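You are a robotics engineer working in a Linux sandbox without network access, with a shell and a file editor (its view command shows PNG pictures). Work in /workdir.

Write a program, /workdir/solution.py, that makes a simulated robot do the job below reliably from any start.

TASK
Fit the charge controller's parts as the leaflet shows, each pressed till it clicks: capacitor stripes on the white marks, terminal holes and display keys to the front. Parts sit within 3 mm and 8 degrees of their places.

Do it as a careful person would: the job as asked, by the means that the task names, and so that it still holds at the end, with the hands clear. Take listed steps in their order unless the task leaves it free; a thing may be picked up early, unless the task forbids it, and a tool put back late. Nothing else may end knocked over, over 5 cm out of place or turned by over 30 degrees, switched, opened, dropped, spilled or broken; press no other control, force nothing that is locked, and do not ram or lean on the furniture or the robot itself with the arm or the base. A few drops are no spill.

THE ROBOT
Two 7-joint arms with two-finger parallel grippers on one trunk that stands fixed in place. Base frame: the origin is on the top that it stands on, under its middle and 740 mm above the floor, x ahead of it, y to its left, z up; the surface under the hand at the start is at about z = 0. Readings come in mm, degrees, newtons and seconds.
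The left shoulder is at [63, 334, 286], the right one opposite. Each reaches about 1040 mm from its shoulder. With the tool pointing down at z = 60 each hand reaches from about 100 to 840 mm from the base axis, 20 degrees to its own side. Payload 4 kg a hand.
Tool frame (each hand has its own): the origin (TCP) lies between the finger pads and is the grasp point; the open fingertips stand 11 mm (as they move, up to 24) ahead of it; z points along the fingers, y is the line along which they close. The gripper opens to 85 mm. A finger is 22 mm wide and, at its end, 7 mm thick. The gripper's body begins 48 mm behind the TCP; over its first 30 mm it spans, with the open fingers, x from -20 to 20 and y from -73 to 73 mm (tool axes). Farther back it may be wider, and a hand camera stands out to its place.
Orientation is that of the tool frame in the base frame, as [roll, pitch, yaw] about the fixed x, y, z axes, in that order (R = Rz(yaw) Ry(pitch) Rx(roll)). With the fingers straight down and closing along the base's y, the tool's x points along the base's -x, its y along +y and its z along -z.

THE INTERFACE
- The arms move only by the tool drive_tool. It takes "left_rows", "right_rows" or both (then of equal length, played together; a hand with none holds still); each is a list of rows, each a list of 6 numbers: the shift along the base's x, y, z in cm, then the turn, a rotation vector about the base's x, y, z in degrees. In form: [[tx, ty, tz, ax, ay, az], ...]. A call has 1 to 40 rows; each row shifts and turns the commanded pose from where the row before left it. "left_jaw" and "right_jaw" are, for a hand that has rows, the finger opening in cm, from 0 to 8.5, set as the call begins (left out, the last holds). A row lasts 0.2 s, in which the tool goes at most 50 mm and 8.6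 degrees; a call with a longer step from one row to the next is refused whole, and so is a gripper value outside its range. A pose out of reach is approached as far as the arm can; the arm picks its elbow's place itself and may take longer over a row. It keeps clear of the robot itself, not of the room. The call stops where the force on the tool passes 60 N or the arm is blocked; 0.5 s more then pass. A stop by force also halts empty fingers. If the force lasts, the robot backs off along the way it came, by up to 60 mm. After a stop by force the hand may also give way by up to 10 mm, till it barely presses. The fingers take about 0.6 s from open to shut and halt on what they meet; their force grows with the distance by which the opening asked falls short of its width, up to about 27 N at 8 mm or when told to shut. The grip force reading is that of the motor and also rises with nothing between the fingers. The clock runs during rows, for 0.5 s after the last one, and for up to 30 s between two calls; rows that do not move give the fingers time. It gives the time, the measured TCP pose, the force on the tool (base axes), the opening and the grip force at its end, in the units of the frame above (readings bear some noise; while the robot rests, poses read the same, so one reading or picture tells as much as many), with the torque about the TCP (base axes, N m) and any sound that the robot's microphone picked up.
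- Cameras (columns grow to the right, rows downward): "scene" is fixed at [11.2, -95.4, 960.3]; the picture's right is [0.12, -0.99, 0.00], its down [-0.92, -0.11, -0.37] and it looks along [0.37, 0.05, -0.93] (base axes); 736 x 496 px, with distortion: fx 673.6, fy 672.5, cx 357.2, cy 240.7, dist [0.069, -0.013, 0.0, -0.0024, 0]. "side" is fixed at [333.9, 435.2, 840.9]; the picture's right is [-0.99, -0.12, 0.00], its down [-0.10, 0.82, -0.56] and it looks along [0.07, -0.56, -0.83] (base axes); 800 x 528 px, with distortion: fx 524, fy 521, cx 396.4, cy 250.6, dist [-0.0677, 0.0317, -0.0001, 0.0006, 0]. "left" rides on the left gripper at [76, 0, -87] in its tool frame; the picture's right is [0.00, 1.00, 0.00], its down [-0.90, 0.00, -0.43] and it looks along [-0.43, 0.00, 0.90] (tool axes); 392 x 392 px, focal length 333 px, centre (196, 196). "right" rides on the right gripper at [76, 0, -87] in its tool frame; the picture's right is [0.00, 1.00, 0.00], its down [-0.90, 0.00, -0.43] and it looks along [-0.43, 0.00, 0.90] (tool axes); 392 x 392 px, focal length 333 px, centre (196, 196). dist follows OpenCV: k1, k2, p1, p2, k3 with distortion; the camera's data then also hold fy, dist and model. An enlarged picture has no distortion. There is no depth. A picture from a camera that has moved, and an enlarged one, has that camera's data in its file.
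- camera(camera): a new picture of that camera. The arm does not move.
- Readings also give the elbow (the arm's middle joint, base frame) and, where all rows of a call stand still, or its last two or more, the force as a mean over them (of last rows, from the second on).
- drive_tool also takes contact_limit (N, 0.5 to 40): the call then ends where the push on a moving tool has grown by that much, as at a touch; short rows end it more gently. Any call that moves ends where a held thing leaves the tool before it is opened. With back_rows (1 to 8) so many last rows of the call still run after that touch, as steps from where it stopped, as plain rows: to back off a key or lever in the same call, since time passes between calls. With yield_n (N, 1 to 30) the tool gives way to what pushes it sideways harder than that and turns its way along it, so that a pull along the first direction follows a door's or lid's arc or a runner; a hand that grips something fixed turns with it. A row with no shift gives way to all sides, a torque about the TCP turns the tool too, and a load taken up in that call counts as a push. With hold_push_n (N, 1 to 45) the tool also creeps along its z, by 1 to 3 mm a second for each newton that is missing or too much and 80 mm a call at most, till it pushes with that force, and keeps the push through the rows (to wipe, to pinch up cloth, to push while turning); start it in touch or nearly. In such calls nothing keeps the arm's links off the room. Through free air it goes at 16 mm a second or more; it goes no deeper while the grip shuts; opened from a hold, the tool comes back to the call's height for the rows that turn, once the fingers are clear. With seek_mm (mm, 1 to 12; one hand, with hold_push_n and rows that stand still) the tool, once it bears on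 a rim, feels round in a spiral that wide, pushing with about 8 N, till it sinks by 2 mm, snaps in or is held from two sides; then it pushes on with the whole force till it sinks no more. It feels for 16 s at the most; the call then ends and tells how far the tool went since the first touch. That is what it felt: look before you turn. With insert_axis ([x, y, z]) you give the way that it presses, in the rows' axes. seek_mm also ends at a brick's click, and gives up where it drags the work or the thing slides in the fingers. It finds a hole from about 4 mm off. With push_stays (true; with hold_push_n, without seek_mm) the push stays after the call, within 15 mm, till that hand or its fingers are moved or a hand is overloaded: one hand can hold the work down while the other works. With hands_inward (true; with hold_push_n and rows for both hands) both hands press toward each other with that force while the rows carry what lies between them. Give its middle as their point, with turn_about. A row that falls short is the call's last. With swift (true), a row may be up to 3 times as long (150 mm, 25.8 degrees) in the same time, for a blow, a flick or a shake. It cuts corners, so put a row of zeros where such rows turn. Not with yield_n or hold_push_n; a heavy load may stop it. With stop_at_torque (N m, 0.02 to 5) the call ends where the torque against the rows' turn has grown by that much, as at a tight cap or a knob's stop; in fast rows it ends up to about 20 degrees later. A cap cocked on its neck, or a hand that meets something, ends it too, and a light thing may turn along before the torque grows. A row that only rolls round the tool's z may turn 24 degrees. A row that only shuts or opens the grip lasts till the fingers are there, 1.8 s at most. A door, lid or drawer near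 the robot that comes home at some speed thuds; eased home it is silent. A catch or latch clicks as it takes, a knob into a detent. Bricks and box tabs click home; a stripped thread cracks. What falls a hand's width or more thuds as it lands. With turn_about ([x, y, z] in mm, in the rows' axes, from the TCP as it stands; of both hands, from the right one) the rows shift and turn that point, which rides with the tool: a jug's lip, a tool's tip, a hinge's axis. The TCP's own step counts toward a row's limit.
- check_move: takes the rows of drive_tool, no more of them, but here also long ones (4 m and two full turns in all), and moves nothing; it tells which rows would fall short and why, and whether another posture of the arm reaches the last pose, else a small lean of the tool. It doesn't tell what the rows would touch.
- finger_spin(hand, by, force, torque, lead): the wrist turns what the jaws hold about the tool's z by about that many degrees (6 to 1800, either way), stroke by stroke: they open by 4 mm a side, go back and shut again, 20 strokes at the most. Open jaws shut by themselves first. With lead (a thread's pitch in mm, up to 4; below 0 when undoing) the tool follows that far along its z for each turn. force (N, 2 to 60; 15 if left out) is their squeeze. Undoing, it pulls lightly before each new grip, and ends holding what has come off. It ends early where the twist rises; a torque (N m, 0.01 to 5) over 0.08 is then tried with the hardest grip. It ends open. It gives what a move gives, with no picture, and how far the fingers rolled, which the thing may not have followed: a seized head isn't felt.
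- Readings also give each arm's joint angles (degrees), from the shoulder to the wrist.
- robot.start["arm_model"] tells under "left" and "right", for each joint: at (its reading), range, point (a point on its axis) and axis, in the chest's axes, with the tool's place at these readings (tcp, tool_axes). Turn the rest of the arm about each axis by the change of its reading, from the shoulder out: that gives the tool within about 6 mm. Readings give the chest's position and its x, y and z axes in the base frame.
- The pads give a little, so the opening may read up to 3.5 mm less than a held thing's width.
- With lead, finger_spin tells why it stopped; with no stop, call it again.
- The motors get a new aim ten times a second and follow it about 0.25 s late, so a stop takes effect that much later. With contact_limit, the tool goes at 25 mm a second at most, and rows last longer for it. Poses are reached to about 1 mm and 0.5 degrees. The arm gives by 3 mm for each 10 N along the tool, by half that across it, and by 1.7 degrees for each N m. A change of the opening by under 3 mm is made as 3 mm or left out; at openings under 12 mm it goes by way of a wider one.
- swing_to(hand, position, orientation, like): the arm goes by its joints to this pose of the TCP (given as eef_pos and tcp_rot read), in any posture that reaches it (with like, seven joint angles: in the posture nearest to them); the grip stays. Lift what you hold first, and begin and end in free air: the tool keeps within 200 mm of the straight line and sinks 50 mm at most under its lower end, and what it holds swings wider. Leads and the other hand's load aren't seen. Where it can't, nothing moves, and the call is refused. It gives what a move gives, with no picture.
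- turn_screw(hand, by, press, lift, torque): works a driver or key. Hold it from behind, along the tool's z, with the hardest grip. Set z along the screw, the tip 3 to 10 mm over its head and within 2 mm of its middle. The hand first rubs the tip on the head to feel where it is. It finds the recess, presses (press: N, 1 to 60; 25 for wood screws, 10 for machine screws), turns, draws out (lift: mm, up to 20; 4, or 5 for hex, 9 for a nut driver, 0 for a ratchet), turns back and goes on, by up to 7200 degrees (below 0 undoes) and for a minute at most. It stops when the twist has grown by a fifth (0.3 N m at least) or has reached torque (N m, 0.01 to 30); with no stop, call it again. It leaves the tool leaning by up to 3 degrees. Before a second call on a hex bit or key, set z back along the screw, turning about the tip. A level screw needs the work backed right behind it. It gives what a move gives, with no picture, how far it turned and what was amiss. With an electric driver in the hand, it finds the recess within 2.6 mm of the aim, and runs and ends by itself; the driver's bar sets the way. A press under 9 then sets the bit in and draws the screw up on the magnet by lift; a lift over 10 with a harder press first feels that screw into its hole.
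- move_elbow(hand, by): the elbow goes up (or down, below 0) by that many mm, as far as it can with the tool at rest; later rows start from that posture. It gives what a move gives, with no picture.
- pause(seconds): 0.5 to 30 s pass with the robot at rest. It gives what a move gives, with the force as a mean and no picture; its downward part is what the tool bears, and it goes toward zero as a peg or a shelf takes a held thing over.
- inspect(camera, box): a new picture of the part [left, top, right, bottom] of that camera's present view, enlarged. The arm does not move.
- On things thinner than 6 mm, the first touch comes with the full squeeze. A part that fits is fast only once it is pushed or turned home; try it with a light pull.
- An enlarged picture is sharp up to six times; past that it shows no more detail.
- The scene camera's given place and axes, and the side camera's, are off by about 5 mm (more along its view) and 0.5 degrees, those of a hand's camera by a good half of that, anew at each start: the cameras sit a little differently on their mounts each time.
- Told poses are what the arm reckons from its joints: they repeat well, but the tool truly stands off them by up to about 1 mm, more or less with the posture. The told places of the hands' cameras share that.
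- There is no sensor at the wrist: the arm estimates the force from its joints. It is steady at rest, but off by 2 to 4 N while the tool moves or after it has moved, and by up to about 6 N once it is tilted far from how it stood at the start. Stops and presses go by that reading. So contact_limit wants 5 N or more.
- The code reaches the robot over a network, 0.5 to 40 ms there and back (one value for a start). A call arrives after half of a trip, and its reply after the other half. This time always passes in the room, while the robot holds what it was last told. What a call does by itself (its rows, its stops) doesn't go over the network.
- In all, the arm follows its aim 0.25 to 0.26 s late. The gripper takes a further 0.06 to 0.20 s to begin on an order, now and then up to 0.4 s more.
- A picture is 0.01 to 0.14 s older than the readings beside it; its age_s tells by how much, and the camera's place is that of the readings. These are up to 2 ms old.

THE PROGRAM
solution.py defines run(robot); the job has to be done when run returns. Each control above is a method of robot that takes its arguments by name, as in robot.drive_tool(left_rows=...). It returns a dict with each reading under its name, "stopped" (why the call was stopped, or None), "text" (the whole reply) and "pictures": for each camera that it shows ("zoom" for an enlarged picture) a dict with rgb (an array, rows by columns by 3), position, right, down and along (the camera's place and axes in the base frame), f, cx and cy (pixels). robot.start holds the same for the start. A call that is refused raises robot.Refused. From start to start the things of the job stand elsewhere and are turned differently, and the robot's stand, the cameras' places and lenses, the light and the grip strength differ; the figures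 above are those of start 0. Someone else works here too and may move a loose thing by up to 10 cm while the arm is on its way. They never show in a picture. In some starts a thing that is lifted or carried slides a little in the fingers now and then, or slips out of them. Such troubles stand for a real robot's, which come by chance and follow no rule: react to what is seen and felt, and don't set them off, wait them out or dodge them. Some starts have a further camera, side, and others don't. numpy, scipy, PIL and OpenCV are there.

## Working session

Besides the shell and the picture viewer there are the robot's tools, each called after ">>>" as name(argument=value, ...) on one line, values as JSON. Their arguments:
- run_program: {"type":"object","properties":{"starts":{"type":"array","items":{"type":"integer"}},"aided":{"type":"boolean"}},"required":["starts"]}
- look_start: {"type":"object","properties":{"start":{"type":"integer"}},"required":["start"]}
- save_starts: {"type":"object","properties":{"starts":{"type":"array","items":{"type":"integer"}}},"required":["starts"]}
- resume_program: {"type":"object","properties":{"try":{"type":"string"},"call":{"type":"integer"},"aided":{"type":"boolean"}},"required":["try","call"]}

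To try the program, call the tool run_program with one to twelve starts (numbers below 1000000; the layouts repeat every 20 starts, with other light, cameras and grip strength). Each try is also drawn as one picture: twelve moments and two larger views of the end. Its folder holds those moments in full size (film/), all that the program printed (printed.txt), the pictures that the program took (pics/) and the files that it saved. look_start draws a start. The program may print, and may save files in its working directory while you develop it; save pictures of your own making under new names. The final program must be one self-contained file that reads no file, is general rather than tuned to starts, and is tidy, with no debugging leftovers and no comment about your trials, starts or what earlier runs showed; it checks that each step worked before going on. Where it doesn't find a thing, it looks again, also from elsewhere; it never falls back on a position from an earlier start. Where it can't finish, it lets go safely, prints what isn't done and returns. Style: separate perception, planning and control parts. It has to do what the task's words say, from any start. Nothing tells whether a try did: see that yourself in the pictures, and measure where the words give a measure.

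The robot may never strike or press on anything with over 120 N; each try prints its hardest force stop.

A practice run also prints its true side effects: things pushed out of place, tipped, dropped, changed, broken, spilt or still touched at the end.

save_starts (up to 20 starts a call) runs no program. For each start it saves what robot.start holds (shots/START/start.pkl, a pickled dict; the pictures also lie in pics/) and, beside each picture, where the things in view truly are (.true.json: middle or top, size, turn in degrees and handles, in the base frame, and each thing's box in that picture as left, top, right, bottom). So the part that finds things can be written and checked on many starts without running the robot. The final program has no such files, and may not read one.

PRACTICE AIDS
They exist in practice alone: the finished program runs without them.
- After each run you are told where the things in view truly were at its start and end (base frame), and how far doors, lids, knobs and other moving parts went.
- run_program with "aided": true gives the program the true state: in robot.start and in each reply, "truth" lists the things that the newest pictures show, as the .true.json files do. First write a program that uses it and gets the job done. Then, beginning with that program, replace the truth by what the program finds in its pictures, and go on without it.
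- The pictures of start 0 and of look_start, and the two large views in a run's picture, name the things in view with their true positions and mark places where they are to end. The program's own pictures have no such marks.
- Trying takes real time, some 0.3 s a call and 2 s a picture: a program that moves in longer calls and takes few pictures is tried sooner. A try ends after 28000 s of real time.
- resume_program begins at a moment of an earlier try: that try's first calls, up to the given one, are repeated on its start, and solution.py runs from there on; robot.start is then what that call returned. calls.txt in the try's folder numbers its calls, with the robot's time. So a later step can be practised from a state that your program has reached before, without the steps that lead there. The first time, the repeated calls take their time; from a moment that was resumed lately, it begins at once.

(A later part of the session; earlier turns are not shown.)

```bash
cd /workdir && ls && wc -l src/*.py dbg.py && cat src/00_head.py src/10_geometry.py src/20_models.py
```

```text
V.pkl
an1.py
ba.py
ba2.py
dbg.py
dev.py
ed.py
exlib.py
exp1.py
exp2.py
exp3.py
keep_013.py
mock.py
pics
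runs
shots
sm.py
solution.py
src
start0
t1.py
t10.py
t11.py
t12.py
t13.py
t14.py
t15.py
t2.py
t3.py
t4.py
t5.py
t6.py
t7.py
t8.py
t9.py
   16 src/00_head.py
  246 src/10_geometry.py
  194 src/20_models.py
   58 src/30_perception.py
  139 src/31_edges.py
   64 src/32_search.py
   23 src/33_calib.py
   95 src/34_bench.py
   61 src/40_plan.py
   74 src/41_kin.py
  131 src/42_grasp.py
  136 src/50_arm.py
  207 src/60_job.py
   51 dbg.py
 1495 total
"""Fits the parts of a charge controller onto its board, in the leaflet's order.

The file has five parts: geometry, the models of the things, perception,
planning and control. Lengths are in mm, angles in degrees, forces in N.
A pose is a 4 x 4 matrix that maps a thing's own frame into the base frame.
"""
from dataclasses import dataclass, replace
from functools import lru_cache
from itertools import product

import cv2
import numpy as np
from scipy.ndimage import gaussian_filter1d
from scipy.optimize import least_squares
from scipy.spatial.transform import Rotation


# ==========================================================================
# Geometry
# ==========================================================================

UP = np.array([0.0, 0.0, 1.0])


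def shift(x=0.0, y=0.0, z=0.0):
    pose = np.eye(4)
    pose[:3, 3] = x, y, z
    return pose


def turn(x=0.0, y=0.0, z=0.0):
    """The pose that turns by the rotation vector (x, y, z)."""
    pose = np.eye(4)
    pose[:3, :3] = cv2.Rodrigues(np.radians([x, y, z], dtype=float))[0]
    return pose


def nudge(step):
    """The pose for six numbers: a shift and a rotation vector."""
    return shift(*step[:3]) @ turn(*step[3:])


def inverse(pose):
    back = np.eye(4)
    back[:3, :3] = pose[:3, :3].T
    back[:3, 3] = -pose[:3, :3].T @ pose[:3, 3]
    return back


def carry(pose, points):
    return np.asarray(points, float) @ pose[:3, :3].T + pose[:3, 3]


def rotation_vector(matrix):
    return Rotation.from_matrix(matrix[:3, :3]).as_rotvec(degrees=True)


def offset(start, end):
    """The six numbers that nudge `start` into `end`, in the axes of `start`."""
    between = inverse(start) @ end
    return np.r_[between[:3, 3], rotation_vector(between)]


def dot(a, b):
    return np.einsum("...i,...i->...", a, b)


def length(vectors):
    return np.sqrt(dot(vectors, vectors))


def unit(vectors):
    return vectors / np.maximum(length(vectors), 1e-9)[..., None]


def heading(pose):
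    """The direction of the pose's x axis, seen from above."""
    return float(np.degrees(np.arctan2(pose[1, 0], pose[0, 0])))


def lean(pose):
    """The angle between the pose's z axis and the vertical."""
    return float(np.degrees(np.arccos(np.clip(pose[2, 2], -1, 1))))


def wrapped(angle, period=360.0):
    return (angle + period / 2) % period - period / 2


@dataclass
class Solid:
    """A box, or a cylinder round its z axis. A very thin one is a print; a stroke is a print's outline alone."""
    pose: np.ndarray
    half: np.ndarray
    colour: tuple
    round: bool = False
    bevel: float = 0.0
    weight: float = 1.0
    stroke: bool = False

    def corners(self):
        """Points whose hull is the solid."""
        angles = np.radians(np.arange(0, 360, 22.5) if self.round else (45, 135, 225, 315))
        rim = np.c_[np.cos(angles), np.sin(angles)] * (1.0 if self.round else 2 ** 0.5)
        return carry(self.pose, [self.half * (x, y, z) for x, y in rim for z in (-1, 1)])


PRINT = 0.02


def box(middle, size, colour, bevel=0.0, weight=1.0, turned=(0, 0, 0)):
    return Solid(shift(*middle) @ turn(*turned), np.array(size) / 2, colour, False, bevel, weight)


def block(x, y, bottom, top, width, depth, colour, bevel=0.0, weight=1.0):
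    return box((x, y, (bottom + top) / 2), (width, depth, top - bottom), colour, bevel, weight)


def post(x, y, bottom, top, diameter, colour, bevel=0.0, weight=1.0):
    half = np.array([diameter, diameter, top - bottom]) / 2
    return Solid(shift(x, y, (bottom + top) / 2), half, colour, True, bevel, weight)


def patch(x, y, z, width, depth, colour, weight=1.0):
    return block(x, y, z, z + PRINT, width, depth, colour, 0.0, weight)


def spot(x, y, z, diameter, colour, weight=1.0):
    return post(x, y, z, z + PRINT, diameter, colour, 0.0, weight)


def stroke(solid):
    solid.stroke = True
    return solid


def edge_samples(solid, spacing):
    """Points on a solid's edges: rows of point, tangent and the two faces' normals."""
    core = np.maximum(solid.half - solid.bevel, 0.0)
    flat = solid.half[2] < PRINT
    ends = (1,) if flat else (1, -1)
    axes, rows = np.eye(3), []

    def along(half):
        count = max(int(round(2 * half / spacing)), 1)
        return ((np.arange(count) + 0.5) / count * 2 - 1)[:, None] * max(half - 0.3, 0.0)

    if solid.round:
        count = max(int(2 * np.pi * solid.half[0] / spacing), 12)
        angle = (np.arange(count) + 0.5) * 2 * np.pi / count
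        radial = np.c_[np.cos(angle), np.sin(angle), np.zeros(count)]
        for end in ends:
            rows.append((radial * core[0] + end * core[2] * UP, np.cross(UP, radial), end * UP, radial))
        if solid.half[2] > 1:
            for sense in (1, -1):
                rows.append((along(core[2]) * UP, sense * UP, np.zeros(3), np.zeros(3)))
    else:
        for run, first, second in ((0, 2, 1), (1, 2, 0), (2, 0, 1)):
            if run == 2 and solid.half[2] < 1:
                continue
            for one in (ends if first == 2 else (1, -1)):
                for other in (1, -1):
                    corner = one * core[first] * axes[first] + other * core[second] * axes[second]
                    rows.append((corner + along(core[run]) * axes[run], axes[run],
                                 one * axes[first], other * axes[second]))
    samples = np.concatenate([np.stack(np.broadcast_arrays(*row), axis=1) for row in rows])
    samples = samples @ solid.pose[:3, :3].T
    samples[:, 0] += solid.pose[:3, 3]
    return samples


class Shape:
    """A rigid thing made of solids."""

    def __init__(self, solids, spacing=1.0):
        self.solids = solids
        self.poses = np.array([s.pose for s in solids])
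        self.halves = np.array([s.half for s in solids])
        self.rounds = np.array([s.round for s in solids])
        self.bevels = np.array([s.bevel for s in solids])
        self.strokes = np.array([s.stroke for s in solids])
        self.colours = np.array([s.colour for s in solids], float)
        self.hulls = [s.corners() for s in solids if s.half[2] > PRINT]
        self.corners = np.concatenate(self.hulls)
        edged = [i for i, s in enumerate(solids) if s.weight > 0]
        samples = [edge_samples(solids[i], spacing) for i in edged]
        self.edges = np.concatenate(samples + [np.zeros((0, 4, 3))])
        self.owners = np.repeat(edged, [len(s) for s in samples]).astype(int)
        self.weights = np.array([s.weight for s in solids])[self.owners]

    def outline(self, eye):
        """The edges that face an eye, all in the shape's frame.

        Gives points, tangents, the samples' numbers, and which of them lie
        between two faces in view.
        """
        point, tangent, first, second = np.moveaxis(self.edges, 1, 0)
        sight = unit(eye - point)
        across = unit(np.cross(tangent, sight))
        flank = ~first.any(axis=1)
        faces = (dot(first, sight) > 0.02).astype(int) + (dot(second, sight) > 0.02)
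        flat = self.halves[self.owners, 2] < PRINT
        bevel = self.bevels[self.owners]
        outward = np.where(flat[:, None], second, first + second)
        away = across * np.where(flank | (dot(across, outward) > 0), 1, -1)[:, None]
        reach = np.where(flank, self.halves[self.owners, 0], bevel)
        bulge = np.where((faces == 2)[:, None], unit(first + second), away)
        seen = np.where(flat, dot(first, sight) > 0.15, flank | (faces > 0))
        index = np.flatnonzero(seen)
        crease = (faces == 2) & ~flat
        return (point + bulge * reach[:, None])[index], tangent[index], index, crease[index]


class Scene:
    """Shapes at their poses, to cast rays at."""

    def __init__(self, placed):
        filled = ~np.concatenate([shape.strokes for shape, _ in placed])
        self.poses = np.concatenate([pose @ shape.poses for shape, pose in placed])[filled]
        self.halves, self.rounds, self.bevels, self.colours = (
            np.concatenate([getattr(shape, name) for shape, _ in placed])[filled]
            for name in ("halves", "rounds", "bevels", "colours"))
        self.things = np.repeat(np.arange(len(placed)), [len(shape.solids) for shape, _ in placed])[filled]

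    def cast(self, eyes, rays, shrink=0.0):
        """For each ray: the distance to the first hit, the solid's number (or -1), the normal."""
        eyes = np.broadcast_to(eyes, rays.shape)
        middles = self.poses[:, :3, 3]
        ahead = rays @ middles.T - dot(eyes, rays)[:, None]
        apart = dot(middles, middles) - 2 * eyes @ middles.T + dot(eyes, eyes)[:, None]
        ray, solid = np.nonzero(apart - ahead ** 2 < dot(self.halves, self.halves) + 0.01)
        axes = self.poses[solid, :3, :3]
        origin = np.einsum("nij,ni->nj", axes, eyes[ray] - middles[solid])
        way = np.einsum("nij,ni->nj", axes, rays[ray])
        way[np.abs(way) < 1e-9] = 1e-9
        half = np.maximum(self.halves[solid] - shrink * self.bevels[solid, None], PRINT / 2)
        slack = half / np.abs(way)
        enter, leave = -origin / way - slack, -origin / way + slack
        curved = self.rounds[solid]
        a, b = dot(way[curved, :2], way[curved, :2]), dot(origin[curved, :2], way[curved, :2])
        room = b ** 2 - a * (dot(origin[curved, :2], origin[curved, :2]) - half[curved, 0] ** 2)
        width = np.where(room > 0, np.sqrt(np.abs(room)), -1.0) / a
        enter[curved, :2], leave[curved, :2] = (-b / a - width)[:, None], (-b / a + width)[:, None]
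        depth = enter.max(axis=1)
        hits = np.flatnonzero((depth < leave.min(axis=1)) & (depth > 0))
        hits = hits[np.argsort(-depth[hits])]
        face = enter[hits].argmax(axis=1)
        normal = -np.sign(way[hits]) * np.eye(3)[face]
        side = curved[hits] & (face < 2)
        normal[side] = unit((origin[hits] + depth[hits, None] * way[hits])[side] * (1, 1, 0))
        distance, number, normals = np.full(len(rays), np.inf), np.full(len(rays), -1), np.zeros(rays.shape)
        distance[ray[hits]], number[ray[hits]] = depth[hits], solid[hits]
        normals[ray[hits]] = np.einsum("nij,nj->ni", axes[hits], normal)
        return distance, number, normals

    def paint(self, eyes, rays):
        """The colour that each ray meets, roughly shaded, and the shape's number (or -1)."""
        _, number, normal = self.cast(eyes, rays, shrink=0.25)
        colour = self.colours[number] * (0.62 + 0.38 * normal[:, 2:])
        colour[number < 0] = TABLE
        return colour, np.where(number < 0, -1, self.things[number])


# ==========================================================================
# Models. The board's and the trays' frames have x to the right, y to the
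# back and z up, with the origin in the top face. A part's frame has the same
# axes when it is fitted, with the origin under the middle of its body.
# ==========================================================================

TABLE, FOAM, STEEL = (20, 85, 82), (135, 136, 140), (150, 155, 155)
LACQUER, WHITE, GOLD, BLACK = (35, 115, 72), (195, 200, 198), (175, 155, 80), (28, 28, 30)
RED, YELLOW, ORANGE = (175, 35, 35), (195, 165, 20), (195, 98, 28)
GREEN, GREY, BLUE, NAVY = (62, 150, 62), (115, 120, 128), (42, 88, 172), (36, 42, 105)
COPPER, SCREEN = (170, 115, 35), (135, 160, 105)

BOARD_HEIGHT = 30.0
TRAY_HEIGHT = 12.0


def board_solids():
    solids = [block(-1, 0, -4, -PRINT, 196, 120, LACQUER, weight=0.3)]
    for side in (1, -1):
        solids += [block(-1 + side * 97.5, 0, -30, 11, 7, 127, STEEL, 0.5, 0.0),
                   block(-1 + side * 107, 0, -30, -27, 40, 127, STEEL, 0.5, 0.0)]
    for x, y, width, depth in ((27, 40, 25.8, 19.8), (69, 40, 25.8, 19.8), (-71, 0, 30.7, 14.7),
                               (-29, 0, 30.7, 14.7), (13, 0, 27.7, 15.8), (65, 0, 45.7, 29.8)):
        solids.append(stroke(patch(x, y, 0, width, depth, WHITE)))
    solids.append(stroke(spot(60, -42, 0, 15.9, WHITE)))
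    for x in (-77, -46, -15):
        solids.append(stroke(spot(x, 40, 0, 19.5, WHITE)))
        for angle in range(-45, 46, 15):
            middle = carry(shift(x, 40, 0.06) @ turn(z=angle), (-7.3, 0, 0))
            solids.append(box(middle, (10.6, 3.6, PRINT), WHITE, weight=0.0, turned=(0, 0, angle)))
    holes = [(x + d, 40) for x in (-77, -46, -15) for d in (-5, 5)]
    holes += [(x + d, 0) for x in (-71, -29) for d in (-11, 5, 11)]
    holes += [(5, 0), (21, 0), (56.2, -42), (63.8, -42)]
    for x, y in holes:
        solids += [stroke(spot(x, y, 0.09, 4.25, GOLD)), spot(x, y, 0.09, 5.2, GOLD, 0.0), spot(x, y, 0.12, 3.15, BLACK, 0.0)]
    for x, colour in ((-79, GREEN), (-52, GREY), (-25, BLUE)):
        solids += [block(x, -42, 0, 10, 23, 13, colour, 0.5, 0.3),
                   patch(x, -42, 10, 17.2, 6.8, tuple(0.45 * np.array(colour)), 0.0)]
    for x, colour in ((7, RED), (35, YELLOW)):
        solids += [patch(x, -42, 0, 25.8, 20, colour), block(x, -42, 0, 10, 23, 9, BLACK, 0.5, 0.3)]
    solids.append(block(65, 0, 0, 8, 24, 5.8, BLACK, 0.4, 0.3))
    solids += [post(65 + x, y, 0, 8, 4, WHITE, 0.0, 0.3) for x in (-18, 18) for y in (-10.5, 10.5)]
    solids += [block(84, -42, 0, 7, 12, 12, STEEL, 0.3, 0.3), post(84, -42, 7, 19.5, 6, STEEL, 0.7, 0.0)]
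    for x in (27, 69):
        solids += [block(x, 40, 0, 10, 10, 4.5, BLACK, 0.3, 0.3), block(x, 40, 10, 16, 10, 2.5, STEEL, 0.5, 0.0)]
    return solids


def pins(places, length=4.0):
    return [post(x, 0, -length, 0, 2.0, STEEL, 0.0, 0.0) for x in places]


def fuse_solids(colour):
    blades = [block(x, 0, -6, 0, 5, 1.2, STEEL, 0.0, 0.0) for x in (-4.6, 4.6)]
    return [block(0, 0, 0, 13, 19, 5, colour, 0.5), patch(0, 0, 13, 6, 3.5, tuple(0.6 * np.array(colour)), 0.0)] + blades


def terminal_solids(colour):
    solids = [block(0, 0, 0, 13.6, 20, 13, colour, 0.6), block(0, 0, -7, 0, 16.6, 6.2, colour, 0.5, 0.3)]
    for x in (-5, 5):
        solids += [post(x, 1.2, 13.6, 14.0, 4.8, STEEL, 0.0, 0.3),
                   box((x, -6.5, 6), (6, 6, PRINT), BLACK, turned=(90, 0, 0))]
    return solids


def relay_solids():
    return [block(0, 0, 0, 22, 29, 12.7, ORANGE, 0.6), patch(-10.5, 0, 22, 5, 9, BLACK)] + pins((-11, 5, 11))


def capacitor_solids():
    solids = [post(0, 0, 0, 30, 18, NAVY, 1.0), spot(0, 0, 30, 13.8, WHITE)]
    for angle in (-24, 0, 24):
        middle = carry(turn(z=angle), (-7.75, 0, 15.1))
        solids.append(box(middle, (2.6, 3.7, 29.9), WHITE, 0.2, 1.0, (0, 0, angle)))
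    return solids + pins((-5, 5))


def buzzer_solids():
    return [post(0, 0, 0, 10, 14, BLACK, 0.5), spot(0, 0, 10, 3, GOLD, 2.0)] + pins((-3.8, 3.8))


def knob_solids():
    return [post(0, 0, 0, 14.6, 16.6, STEEL, 0.8, 0.3), spot(0, 0, 15, 14.8, STEEL)]


def heat_sink_solids():
    fins = [block(3.8 * i, 0, 0, 26, 1.3, 18, BLACK) for i in range(-3, 4)]
    return fins + [block(0, 0, 0, 26, 16, 9, BLACK), block(0, 0, 0, 26, 23, 2, BLACK)]


def choke_solids():
    solids = [block(0, 0, 0, 3, 26, 14, BLACK, 0.4)]
    for angle in range(0, 360, 20):
        ring = shift(z=16) @ turn(y=angle) @ shift(x=8.7)
        solids.append(Solid(ring, np.array([4.4, 4.4, 2.3]), COPPER, True, 0.0, 0.15))
    return solids + pins((-8, 8))


def display_solids():
    solids = [block(0, 0, 0, 1.6, 44, 28, BLUE), block(0, 3.5, 1.6, 9, 40, 19, BLACK, 0.4),
              patch(0, 3.5, 9, 36.4, 15.4, SCREEN), block(0, 0, -6, 0, 18, 1.5, BLACK, 0.0, 0.0)]
    return solids + [post(x, -10, 1.6, 5.5, 4.5, WHITE) for x in (-12, 0, 12)]


BOARD = Shape(board_solids(), spacing=1.5)
TRAY = Shape([block(0, 0, -TRAY_HEIGHT, 0, 148, 148, FOAM, 1.5)], spacing=4.0)


@dataclass(eq=False)
class Kind:
    """A kind of part.

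    size: of its body, where fingers can grip it. lead: how far it travels into
    its seat. tips: the fingertips' height over the body's underside when it
    stands. period: the smallest turn after which it fits again. stiff: its seat
    grips it all the way in.
    """
    name: str
    shape: Shape
    size: tuple
    lead: float
    tips: float
    period: float
    stiff: bool = False

    @property
    def round(self):
        return self.shape.solids[0].round

    def middle(self, pose):
        return carry(pose, (0, 0, self.size[2] / 2))

    def turns(self, pose):
        """The poses that are as good as this one."""
        return [pose @ turn(z=angle) for angle in np.arange(0, 360, self.period)]


RED_FUSE = Kind("red fuse", Shape(fuse_solids(RED), 0.7), (19, 5, 13), 6, 2.5, 180, stiff=True)
YELLOW_FUSE = Kind("yellow fuse", Shape(fuse_solids(YELLOW), 0.7), (19, 5, 13), 6, 2.5, 180, stiff=True)
BUZZER = Kind("buzzer", Shape(buzzer_solids(), 0.7), (14, 14, 10), 4, 2, 180)
DISPLAY = Kind("display module", Shape(display_solids()), (40, 28, 9), 6, 2.8, 360, stiff=True)
GREEN_BLOCK = Kind("green terminal block", Shape(terminal_solids(GREEN)), (20, 13, 14), 7, 3, 360)
GREY_BLOCK = Kind("grey terminal block", Shape(terminal_solids(GREY)), (20, 13, 14), 7, 3, 360)
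BLUE_BLOCK = Kind("blue terminal block", Shape(terminal_solids(BLUE)), (20, 13, 14), 7, 3, 360)
KNOB = Kind("menu knob", Shape(knob_solids(), 0.7), (17, 17, 15), 9, 3, 180)
RELAY = Kind("relay", Shape(relay_solids()), (29, 12.7, 22), 4, 5, 360)
CHOKE = Kind("ring choke", Shape(choke_solids()), (26, 9, 29), 4, 6, 180)
HEAT_SINK = Kind("heat sink", Shape(heat_sink_solids(), 1.5), (24, 18, 26), 16, 11, 180)
CAPACITOR = Kind("capacitor", Shape(capacitor_solids()), (18, 18, 30), 4, 10, 360)

# The leaflet's steps in their order: each part with its seat on the board.
LEAFLET = (
    (RED_FUSE, (7, -42, 10)), (YELLOW_FUSE, (35, -42, 10)),
    (BUZZER, (60, -42, 0)),
    (DISPLAY, (65, 0, 8)),
    (GREEN_BLOCK, (-79, -42, 10)), (GREY_BLOCK, (-52, -42, 10)), (BLUE_BLOCK, (-25, -42, 10)),
    (KNOB, (84, -42, 10.4)),
    (RELAY, (-71, 0, 0)), (RELAY, (-29, 0, 0)),
    (CHOKE, (13, 0, 0)),
    (HEAT_SINK, (27, 40, 0)), (HEAT_SINK, (69, 40, 0)),
    (CAPACITOR, (-77, 40, 0)), (CAPACITOR, (-46, 40, 0)), (CAPACITOR, (-15, 40, 0)),
)

# The kit's two trays: each part with its slot and the way it is packed.
PACKING = (
    ((CAPACITOR, -50, 55, 0), (CAPACITOR, 0, 55, 180),
     (RELAY, -50, 0, 0), (GREY_BLOCK, 0, 0, 0), (RELAY, 50, 0, 180),
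     (BLUE_BLOCK, -50, -55, 0), (YELLOW_FUSE, 0, -55, 0), (GREEN_BLOCK, 50, -55, 180)),
    ((CAPACITOR, -50, 55, 0), (HEAT_SINK, 0, 55, 0), (HEAT_SINK, 50, 55, 0),
     (CHOKE, -50, 0, 0), (DISPLAY, 50, 0, 0),
     (BUZZER, -50, -55, 0), (RED_FUSE, 0, -55, 0), (KNOB, 50, -55, 0)),
)


CAMERA_MOUNT = shift(76, 0, -87) @ turn(y=-25.45) @ turn(z=90)


def fingertip(opening):
    """How far the fingertips stand ahead of the TCP."""
    link = 57.15
    return 24.3 - link + np.sqrt(link ** 2 - (opening / 2 - 5.7) ** 2)


def gripper_shape(opening):
    """The fingers in the tool's frame."""
    tip, solids = fingertip(opening), []
    for side in (1, -1):
        solids += [block(0, side * (opening / 2 + 0.6), tip - 37.5, tip - 3, 22, 1.6, BLACK, weight=0.0),
                   block(0, side * (opening / 2 + 4.2), tip - 37.5, tip - 3, 22, 5.6, (100, 102, 102), weight=0.0),
                   block(0, side * (opening / 2 + 10.5), tip - 37.5, tip - 6, 18, 7, BLACK, weight=0.0),
                   block(0, side * (opening / 2 + 21), -70, tip - 34, 39, 39, BLACK, weight=0.0)]
    return Shape(solids)
```

```bash
cd /workdir && cat src/30_perception.py src/31_edges.py src/32_search.py src/33_calib.py
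```

```text
# ==========================================================================
# Perception
# ==========================================================================

class View:
    """A picture with its camera's pose and lens."""

    def __init__(self, picture, correction=np.eye(4)):
        self.rgb = np.asarray(picture["rgb"], np.float32)
        axes = np.array([picture["right"], picture["down"], picture["along"]], float).T
        self.told = shift(*picture["position"])
        self.told[:3, :3] = Rotation.from_matrix(axes).as_matrix()
        self.pose = self.told @ correction
        self.focal = np.array([picture["f"], picture.get("fy", picture["f"])], float)
        self.centre = np.array([picture["cx"], picture["cy"]], float) - 0.5
        self.dist = np.array(picture.get("dist", np.zeros(5)), float)
        self.size = np.array(self.rgb.shape[1::-1])

    @property
    def eye(self):
        return self.pose[:3, 3]

    @property
    def tool(self):
        """For a hand's camera: the tool's pose as the picture was taken."""
        return self.told @ inverse(CAMERA_MOUNT)

    def scale(self, pose):
        """Pixels to the mm at a pose."""
        return self.focal[0] / np.linalg.norm(pose[:3, 3] - self.eye)

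    def project(self, points):
        local = (np.asarray(points, float) - self.eye) @ self.pose[:3, :3]
        flat = local[..., :2] / np.maximum(local[..., 2:], 1.0)
        if self.dist.any():
            k1, k2, p1, p2, k3 = self.dist
            x, y = np.moveaxis(flat, -1, 0)
            r2 = np.minimum(x * x + y * y, 1.0)
            gain = 1 + r2 * (k1 + r2 * (k2 + r2 * k3))
            flat = np.stack([x * gain + 2 * p1 * x * y + p2 * (r2 + 2 * x * x),
                             y * gain + p1 * (r2 + 2 * y * y) + 2 * p2 * x * y], axis=-1)
        return flat * self.focal + self.centre

    def rays(self, pixels):
        flat = (np.asarray(pixels, float) - self.centre) / self.focal
        if self.dist.any():
            flat = cv2.undistortPoints(flat.reshape(-1, 1, 2), np.eye(3), self.dist).reshape(flat.shape)
        return unit(np.concatenate([flat, np.ones_like(flat[..., :1])], axis=-1)) @ self.pose[:3, :3].T

    def inside(self, pixels, margin=0.0):
        return ((pixels >= margin) & (pixels <= self.size - 1 - margin)).all(axis=-1)

    def sample(self, pixels):
        """The colours at a two-dimensional array of pixels."""
        return cv2.remap(self.rgb, pixels.astype(np.float32), None, cv2.INTER_LINEAR,
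                         borderMode=cv2.BORDER_REPLICATE)


OPPONENT = np.array([[0.29, 0.29, 0.29], [0.71, -0.71, 0.0], [0.41, 0.41, -0.82]]).T


class Outline:
    """The edges of a shape that a picture should show, with the change of colour across each."""

    def __init__(self, view, shape, pose, scene):
        points, tangents, index, crease = shape.outline(carry(inverse(pose), view.eye))
        world = carry(pose, points)
        keep = np.flatnonzero(view.inside(view.project(world), 4))
        depth = np.linalg.norm(world[keep] - view.eye, axis=1)
        keep = keep[scene.cast(view.eye, unit(world[keep] - view.eye), shrink=0.5)[0] > depth - 0.5]
        self.view, self.scale = view, view.scale(pose)
        self.points, self.pixels = points[keep], view.project(world[keep])
        self.runs = unit(view.project(carry(pose, self.points + 0.1 * tangents[keep])) - self.pixels)
        self.normals = self.runs[:, ::-1] * (1, -1)

        gap = max(0.3 * self.scale, 0.6)
        sides = np.concatenate([self.pixels - gap * self.normals, self.pixels + gap * self.normals])
        colours, things = scene.paint(view.eye, view.rays(sides))
        before, behind = np.split(colours, 2)
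        border = np.not_equal(*np.split(things, 2))
        owners = shape.owners[index[keep]]
        own = shape.colours[owners]
        self.strokes = shape.strokes[owners]
        alone = np.minimum(length(before - own), length(behind - own)) > 40
        line = 0.5 * (own - LACQUER) * (alone | (shape.halves[owners, 0] < 3))[:, None]
        contrast = np.where(self.strokes[:, None], line, behind - before) @ OPPONENT
        strength = length(contrast)
        shiny = (own == STEEL).all(axis=1)
        self.sense = unit(contrast) * ((length(contrast * (0.4, 1, 1)) > 22) & ~shiny)[:, None]
        self.faint = np.clip(0.15 * strength, 4, 10)
        notable = np.clip(strength / 25 + shiny, border * (before + behind).min(axis=1) / 500, 1)
        self.expected = shape.weights[index[keep]] * np.where(crease[keep], 0.3, 1.0) * notable

    def response(self, slopes):
        """How strongly the slopes of colour (points, trials, channels) speak for each edge."""
        size = length(slopes)
        agree = np.maximum(dot(slopes, self.sense[:, None]), 0)
        return np.where(self.sense.any(axis=1)[:, None], agree ** 2 / np.maximum(size, 1e-3), size)

    def trace(self, reach):
        """Finds each edge in the picture, within `reach` mm of where it should be."""
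        self.found, self.weights = self.pixels, self.expected
        if not len(self.points):
            return self
        width = max(reach * self.scale, 1.5)
        step = max(0.5, width / 24)
        sharp, soft = max(0.7, step) / step, max(0.3 * self.scale, 0.7, step) / step
        margin = int(2.5 * soft) + 1
        steps = np.arange(-int(width / step) - margin - 1, int(width / step) + margin + 2) * step
        line = self.pixels[:, None] + steps[:, None] * self.normals[:, None]
        profile = sum(self.view.sample(line + s * 0.3 * self.scale * self.runs[:, None]) for s in (-1, 0, 1))
        profile = (profile - profile.mean(axis=1, keepdims=True)) / 3 @ OPPONENT
        slopes = np.where(self.strokes[:, None, None], -3 * soft ** 2 * gaussian_filter1d(profile, soft, 1, order=2),
                          2.5 * sharp * gaussian_filter1d(profile, sharp, 1, order=1))
        score, steps = self.response(slopes[:, margin:-margin]), steps[margin:-margin]
        peak = (score[:, 1:-1] >= score[:, :-2]) & (score[:, 1:-1] > score[:, 2:])
        rating = peak * score[:, 1:-1] * np.exp(-0.5 * (steps[1:-1] / width) ** 2)
        best, row = rating.argmax(axis=1) + 1, np.arange(len(score))
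        low, top, high = (score[row, best + d] for d in (-1, 0, 1))
        fine = np.clip(0.5 * (low - high) / np.minimum(low - 2 * top + high, -1e-6), -0.5, 0.5)
        self.found = self.pixels + (steps[best] + fine * step)[:, None] * self.normals
        self.weights = self.expected * rating.any(axis=1) * np.clip((top - 1.5) / self.faint, 0, 1)
        return self

    def misses(self, pose):
        """How far, in pixels, each point lies off its traced edge with the shape at that pose."""
        return dot(self.view.project(carry(pose, self.points)) - self.found, self.normals)

    def rate(self, poses, blur):
        """For each of many poses near its own: the weight of the outline that falls on fitting edges."""
        if not len(self.points):
            return np.zeros(len(poses))
        sigma = max(blur * self.scale, 0.7)
        smooth = cv2.GaussianBlur((self.view.rgb @ OPPONENT).astype(np.float32), (0, 0), sigma)
        world = np.einsum("kij,nj->nki", poses[:, :3, :3], self.points) + poses[:, :3, 3]
        pixels = self.view.project(world).astype(np.float32)
        right, down = (cv2.remap(cv2.Sobel(smooth, -1, *order, scale=2.5 * sigma / 8), pixels, None, cv2.INTER_LINEAR)
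                       for order in ((1, 0), (0, 1)))
        across, along = (right * way[:, :1, None] + down * way[:, 1:, None] for way in (self.normals, self.runs))
        response = np.maximum(self.response(across) - length(along), 0)
        return self.expected @ (response / (response + self.faint[:, None]))


def trials(*ranges):
    """Poses for all combinations of the values given for three shifts and three turns."""
    steps = np.array(np.meshgrid(*ranges), float).reshape(6, -1).T
    poses = np.tile(np.eye(4), (len(steps), 1, 1))
    poses[:, :3, :3], poses[:, :3, 3] = Rotation.from_rotvec(steps[:, 3:], degrees=True).as_matrix(), steps[:, :3]
    return poses


def span(reach, step):
    return np.arange(-round(reach / step), round(reach / step) + 1) * step


def best_trial(views, shape, pose, poses, others, blur=0.4):
    """Of many poses near `pose`, the one at which the shape's outline best falls on the pictures' edges."""
    scene = Scene([(shape, pose), *others])
    return poses[sum(Outline(view, shape, pose, scene).rate(poses, blur) for view in views).argmax()]


@dataclass
class Fit:
    """A fitted pose; how much of the expected outline bears it out, and how much was in view."""
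    pose: np.ndarray
    support: float
    extent: float
    outlines: list


def fit_pose(views, shape, guess, spread, others=(), reaches=(1.0, 0.5), prior=None):
    """Moves a shape from `guess` till its edges lie on those of the pictures.

    `spread` is how far it may be from `prior` in its own axes (three shifts,
    three turns); `others` are the shapes round it, with their poses.
    """
    pose, prior = guess, guess if prior is None else prior
    stiffness = np.diag(1 / np.maximum(spread, 1e-3) ** 2)
    for reach in reaches:
        scene = Scene([(shape, pose), *others])
        outlines = [Outline(view, shape, pose, scene).trace(reach) for view in views]
        for cut in (1.2, 0.8, 0.6):
            matrix, pull = stiffness.copy(), stiffness @ offset(pose, prior)
            for outline in outlines:
                miss = outline.misses(pose)
                slopes = np.stack([outline.misses(pose @ nudge(0.01 * e)) - miss for e in np.eye(6)], 1) / 0.01
                trust = np.maximum(1 - (miss / max(cut * reach * outline.scale, 1.2)) ** 2, 0) ** 2
                weight = outline.weights * trust / max(1.0, 0.25 * outline.scale) ** 2
                matrix += slopes.T @ (weight[:, None] * slopes)
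                pull -= slopes.T @ (weight * miss)
            pose = pose @ nudge(np.linalg.solve(matrix, pull))
    extent = sum(outline.expected.sum() for outline in outlines)
    borne = sum(outline.weights[np.abs(outline.misses(pose)) < max(0.35 * outline.scale, 0.8)].sum()
                for outline in outlines)
    return Fit(pose, borne / max(extent, 1e-6), extent, outlines)


def level_grid(middle, radius, cell):
    """The points of a level square round `middle`: rows run along y, columns along x."""
    steps = np.arange(-int(radius / cell), int(radius / cell) + 1) * cell
    x, y = np.meshgrid(steps, steps)
    return np.stack([x, y, np.zeros_like(x)], axis=-1) + middle


def flattened(view, grid, cell):
    """The picture as it falls on a level grid; what it doesn't show is taken as table."""
    pixels = view.project(grid)
    blur = 0.4 * cell * view.focal[0] / np.linalg.norm(grid.mean(axis=(0, 1)) - view.eye)
    colours = cv2.remap(cv2.GaussianBlur(view.rgb, (0, 0), max(blur, 0.3)), pixels.astype(np.float32), None,
                        cv2.INTER_LINEAR)
    colours[~view.inside(pixels)] = TABLE
    return colours


def likeness(colours):
    """Colours in the form in which they are compared: brightness counts less than hue."""
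    return cv2.GaussianBlur((np.sqrt(colours) * 12 @ OPPONENT).astype(np.float32), (0, 0), 0.7)


def search(view, placed, middle, radius, headings, cell, margin=8.0):
    """Finds the level pose, within `radius` of `middle`, at which a group of shapes looks most like the picture.

    Gives the correlation and the pose.
    """
    middle = np.asarray(middle, float)
    size = max(np.abs(carry(pose, shape.edges[:, 0])[:, :2]).max() for shape, pose in placed) * 1.42 + margin
    window, area = level_grid(middle, size, cell), level_grid(middle, int(size / cell) * cell + radius, cell)
    picture = likeness(flattened(view, area, cell))
    rays = unit(window - view.eye).reshape(-1, 3)
    rim = cv2.getStructuringElement(cv2.MORPH_ELLIPSE, (2 * int(margin / cell) + 1,) * 2)
    best = -1.0, shift(*middle)
    for angle in headings:
        pose = shift(*middle) @ turn(z=angle)
        colours, number = Scene([(shape, pose @ at) for shape, at in placed]).paint(view.eye, rays)
        mask = cv2.dilate((number >= 0).reshape(window.shape[:2]).astype(np.uint8), rim)
        scores = correlation(picture, likeness(colours.reshape(window.shape)), mask)
        row, column = np.unravel_index(scores.argmax(), scores.shape)
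        if scores[row, column] > best[0]:
            half = len(window) // 2
            best = float(scores[row, column]), shift(*area[row + half, column + half]) @ turn(z=angle)
    return best


def correlation(picture, template, mask):
    """The normalised correlation of a masked template; flat regions score low."""
    mask = mask.astype(np.float32)
    count = mask.sum()
    template = (template - (template * mask[..., None]).sum(axis=(0, 1)) / count) * mask[..., None]
    power = float((template ** 2).sum())
    spread = cv2.matchTemplate((picture ** 2).sum(axis=2), mask, cv2.TM_CCORR)
    for channel in cv2.split(picture):
        spread -= cv2.matchTemplate(channel, mask, cv2.TM_CCORR) ** 2 / count
    return cv2.matchTemplate(picture, template, cv2.TM_CCORR) / np.sqrt(power * np.maximum(spread, 0.25 * power))


def locate(view, placed, middle, radius, headings):
    """A coarse search for a large thing, then a finer one."""
    _, pose = search(view, placed, middle, radius, headings, 4.0, 12.0)
    return search(view, placed, pose[:3, 3], 8.0, heading(pose) + np.arange(-6, 6.1, 1.5), 2.0)


def calibrate(views, board):
    """Finds how a hand's camera truly sits on its mount, from pictures of the board in several postures.

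    Gives the camera's correction, the board's pose and the least support of any picture.
    """
    fits = []
    for view in views:
        _, guess = search(view, [(BOARD, np.eye(4))], board[:3, 3], 20.0, heading(board) + np.arange(-3, 3.1, 1.5), 1.5)
        fits.append(fit_pose([view], BOARD, guess, (8, 8, 8, 1, 1, 2), reaches=(3.0, 2.0, 1.0, 0.5)))
    start = shift(*fits[0].pose[:2, 3], BOARD_HEIGHT) @ turn(z=heading(fits[0].pose))

    def misfit(values):
        correction, pose = nudge(values[:6]), start @ nudge(values[6:])
        rows = [values / (3, 3, 5, 0.3, 0.3, 0.3, 20, 20, 0.7, 0.05, 0.05, 5)]
        for view, fit in zip(views, fits):
            seen = view.told @ correction @ inverse(view.pose) @ fit.pose
            rows.append(offset(pose, seen) / (0.25, 0.25, 0.25, 0.12, 0.12, 0.05))
        return np.concatenate(rows)

    values = least_squares(misfit, np.zeros(12), loss="soft_l1", f_scale=2.0).x
    return nudge(values[:6]), start @ nudge(values[6:]), min(fit.support for fit in fits)
```

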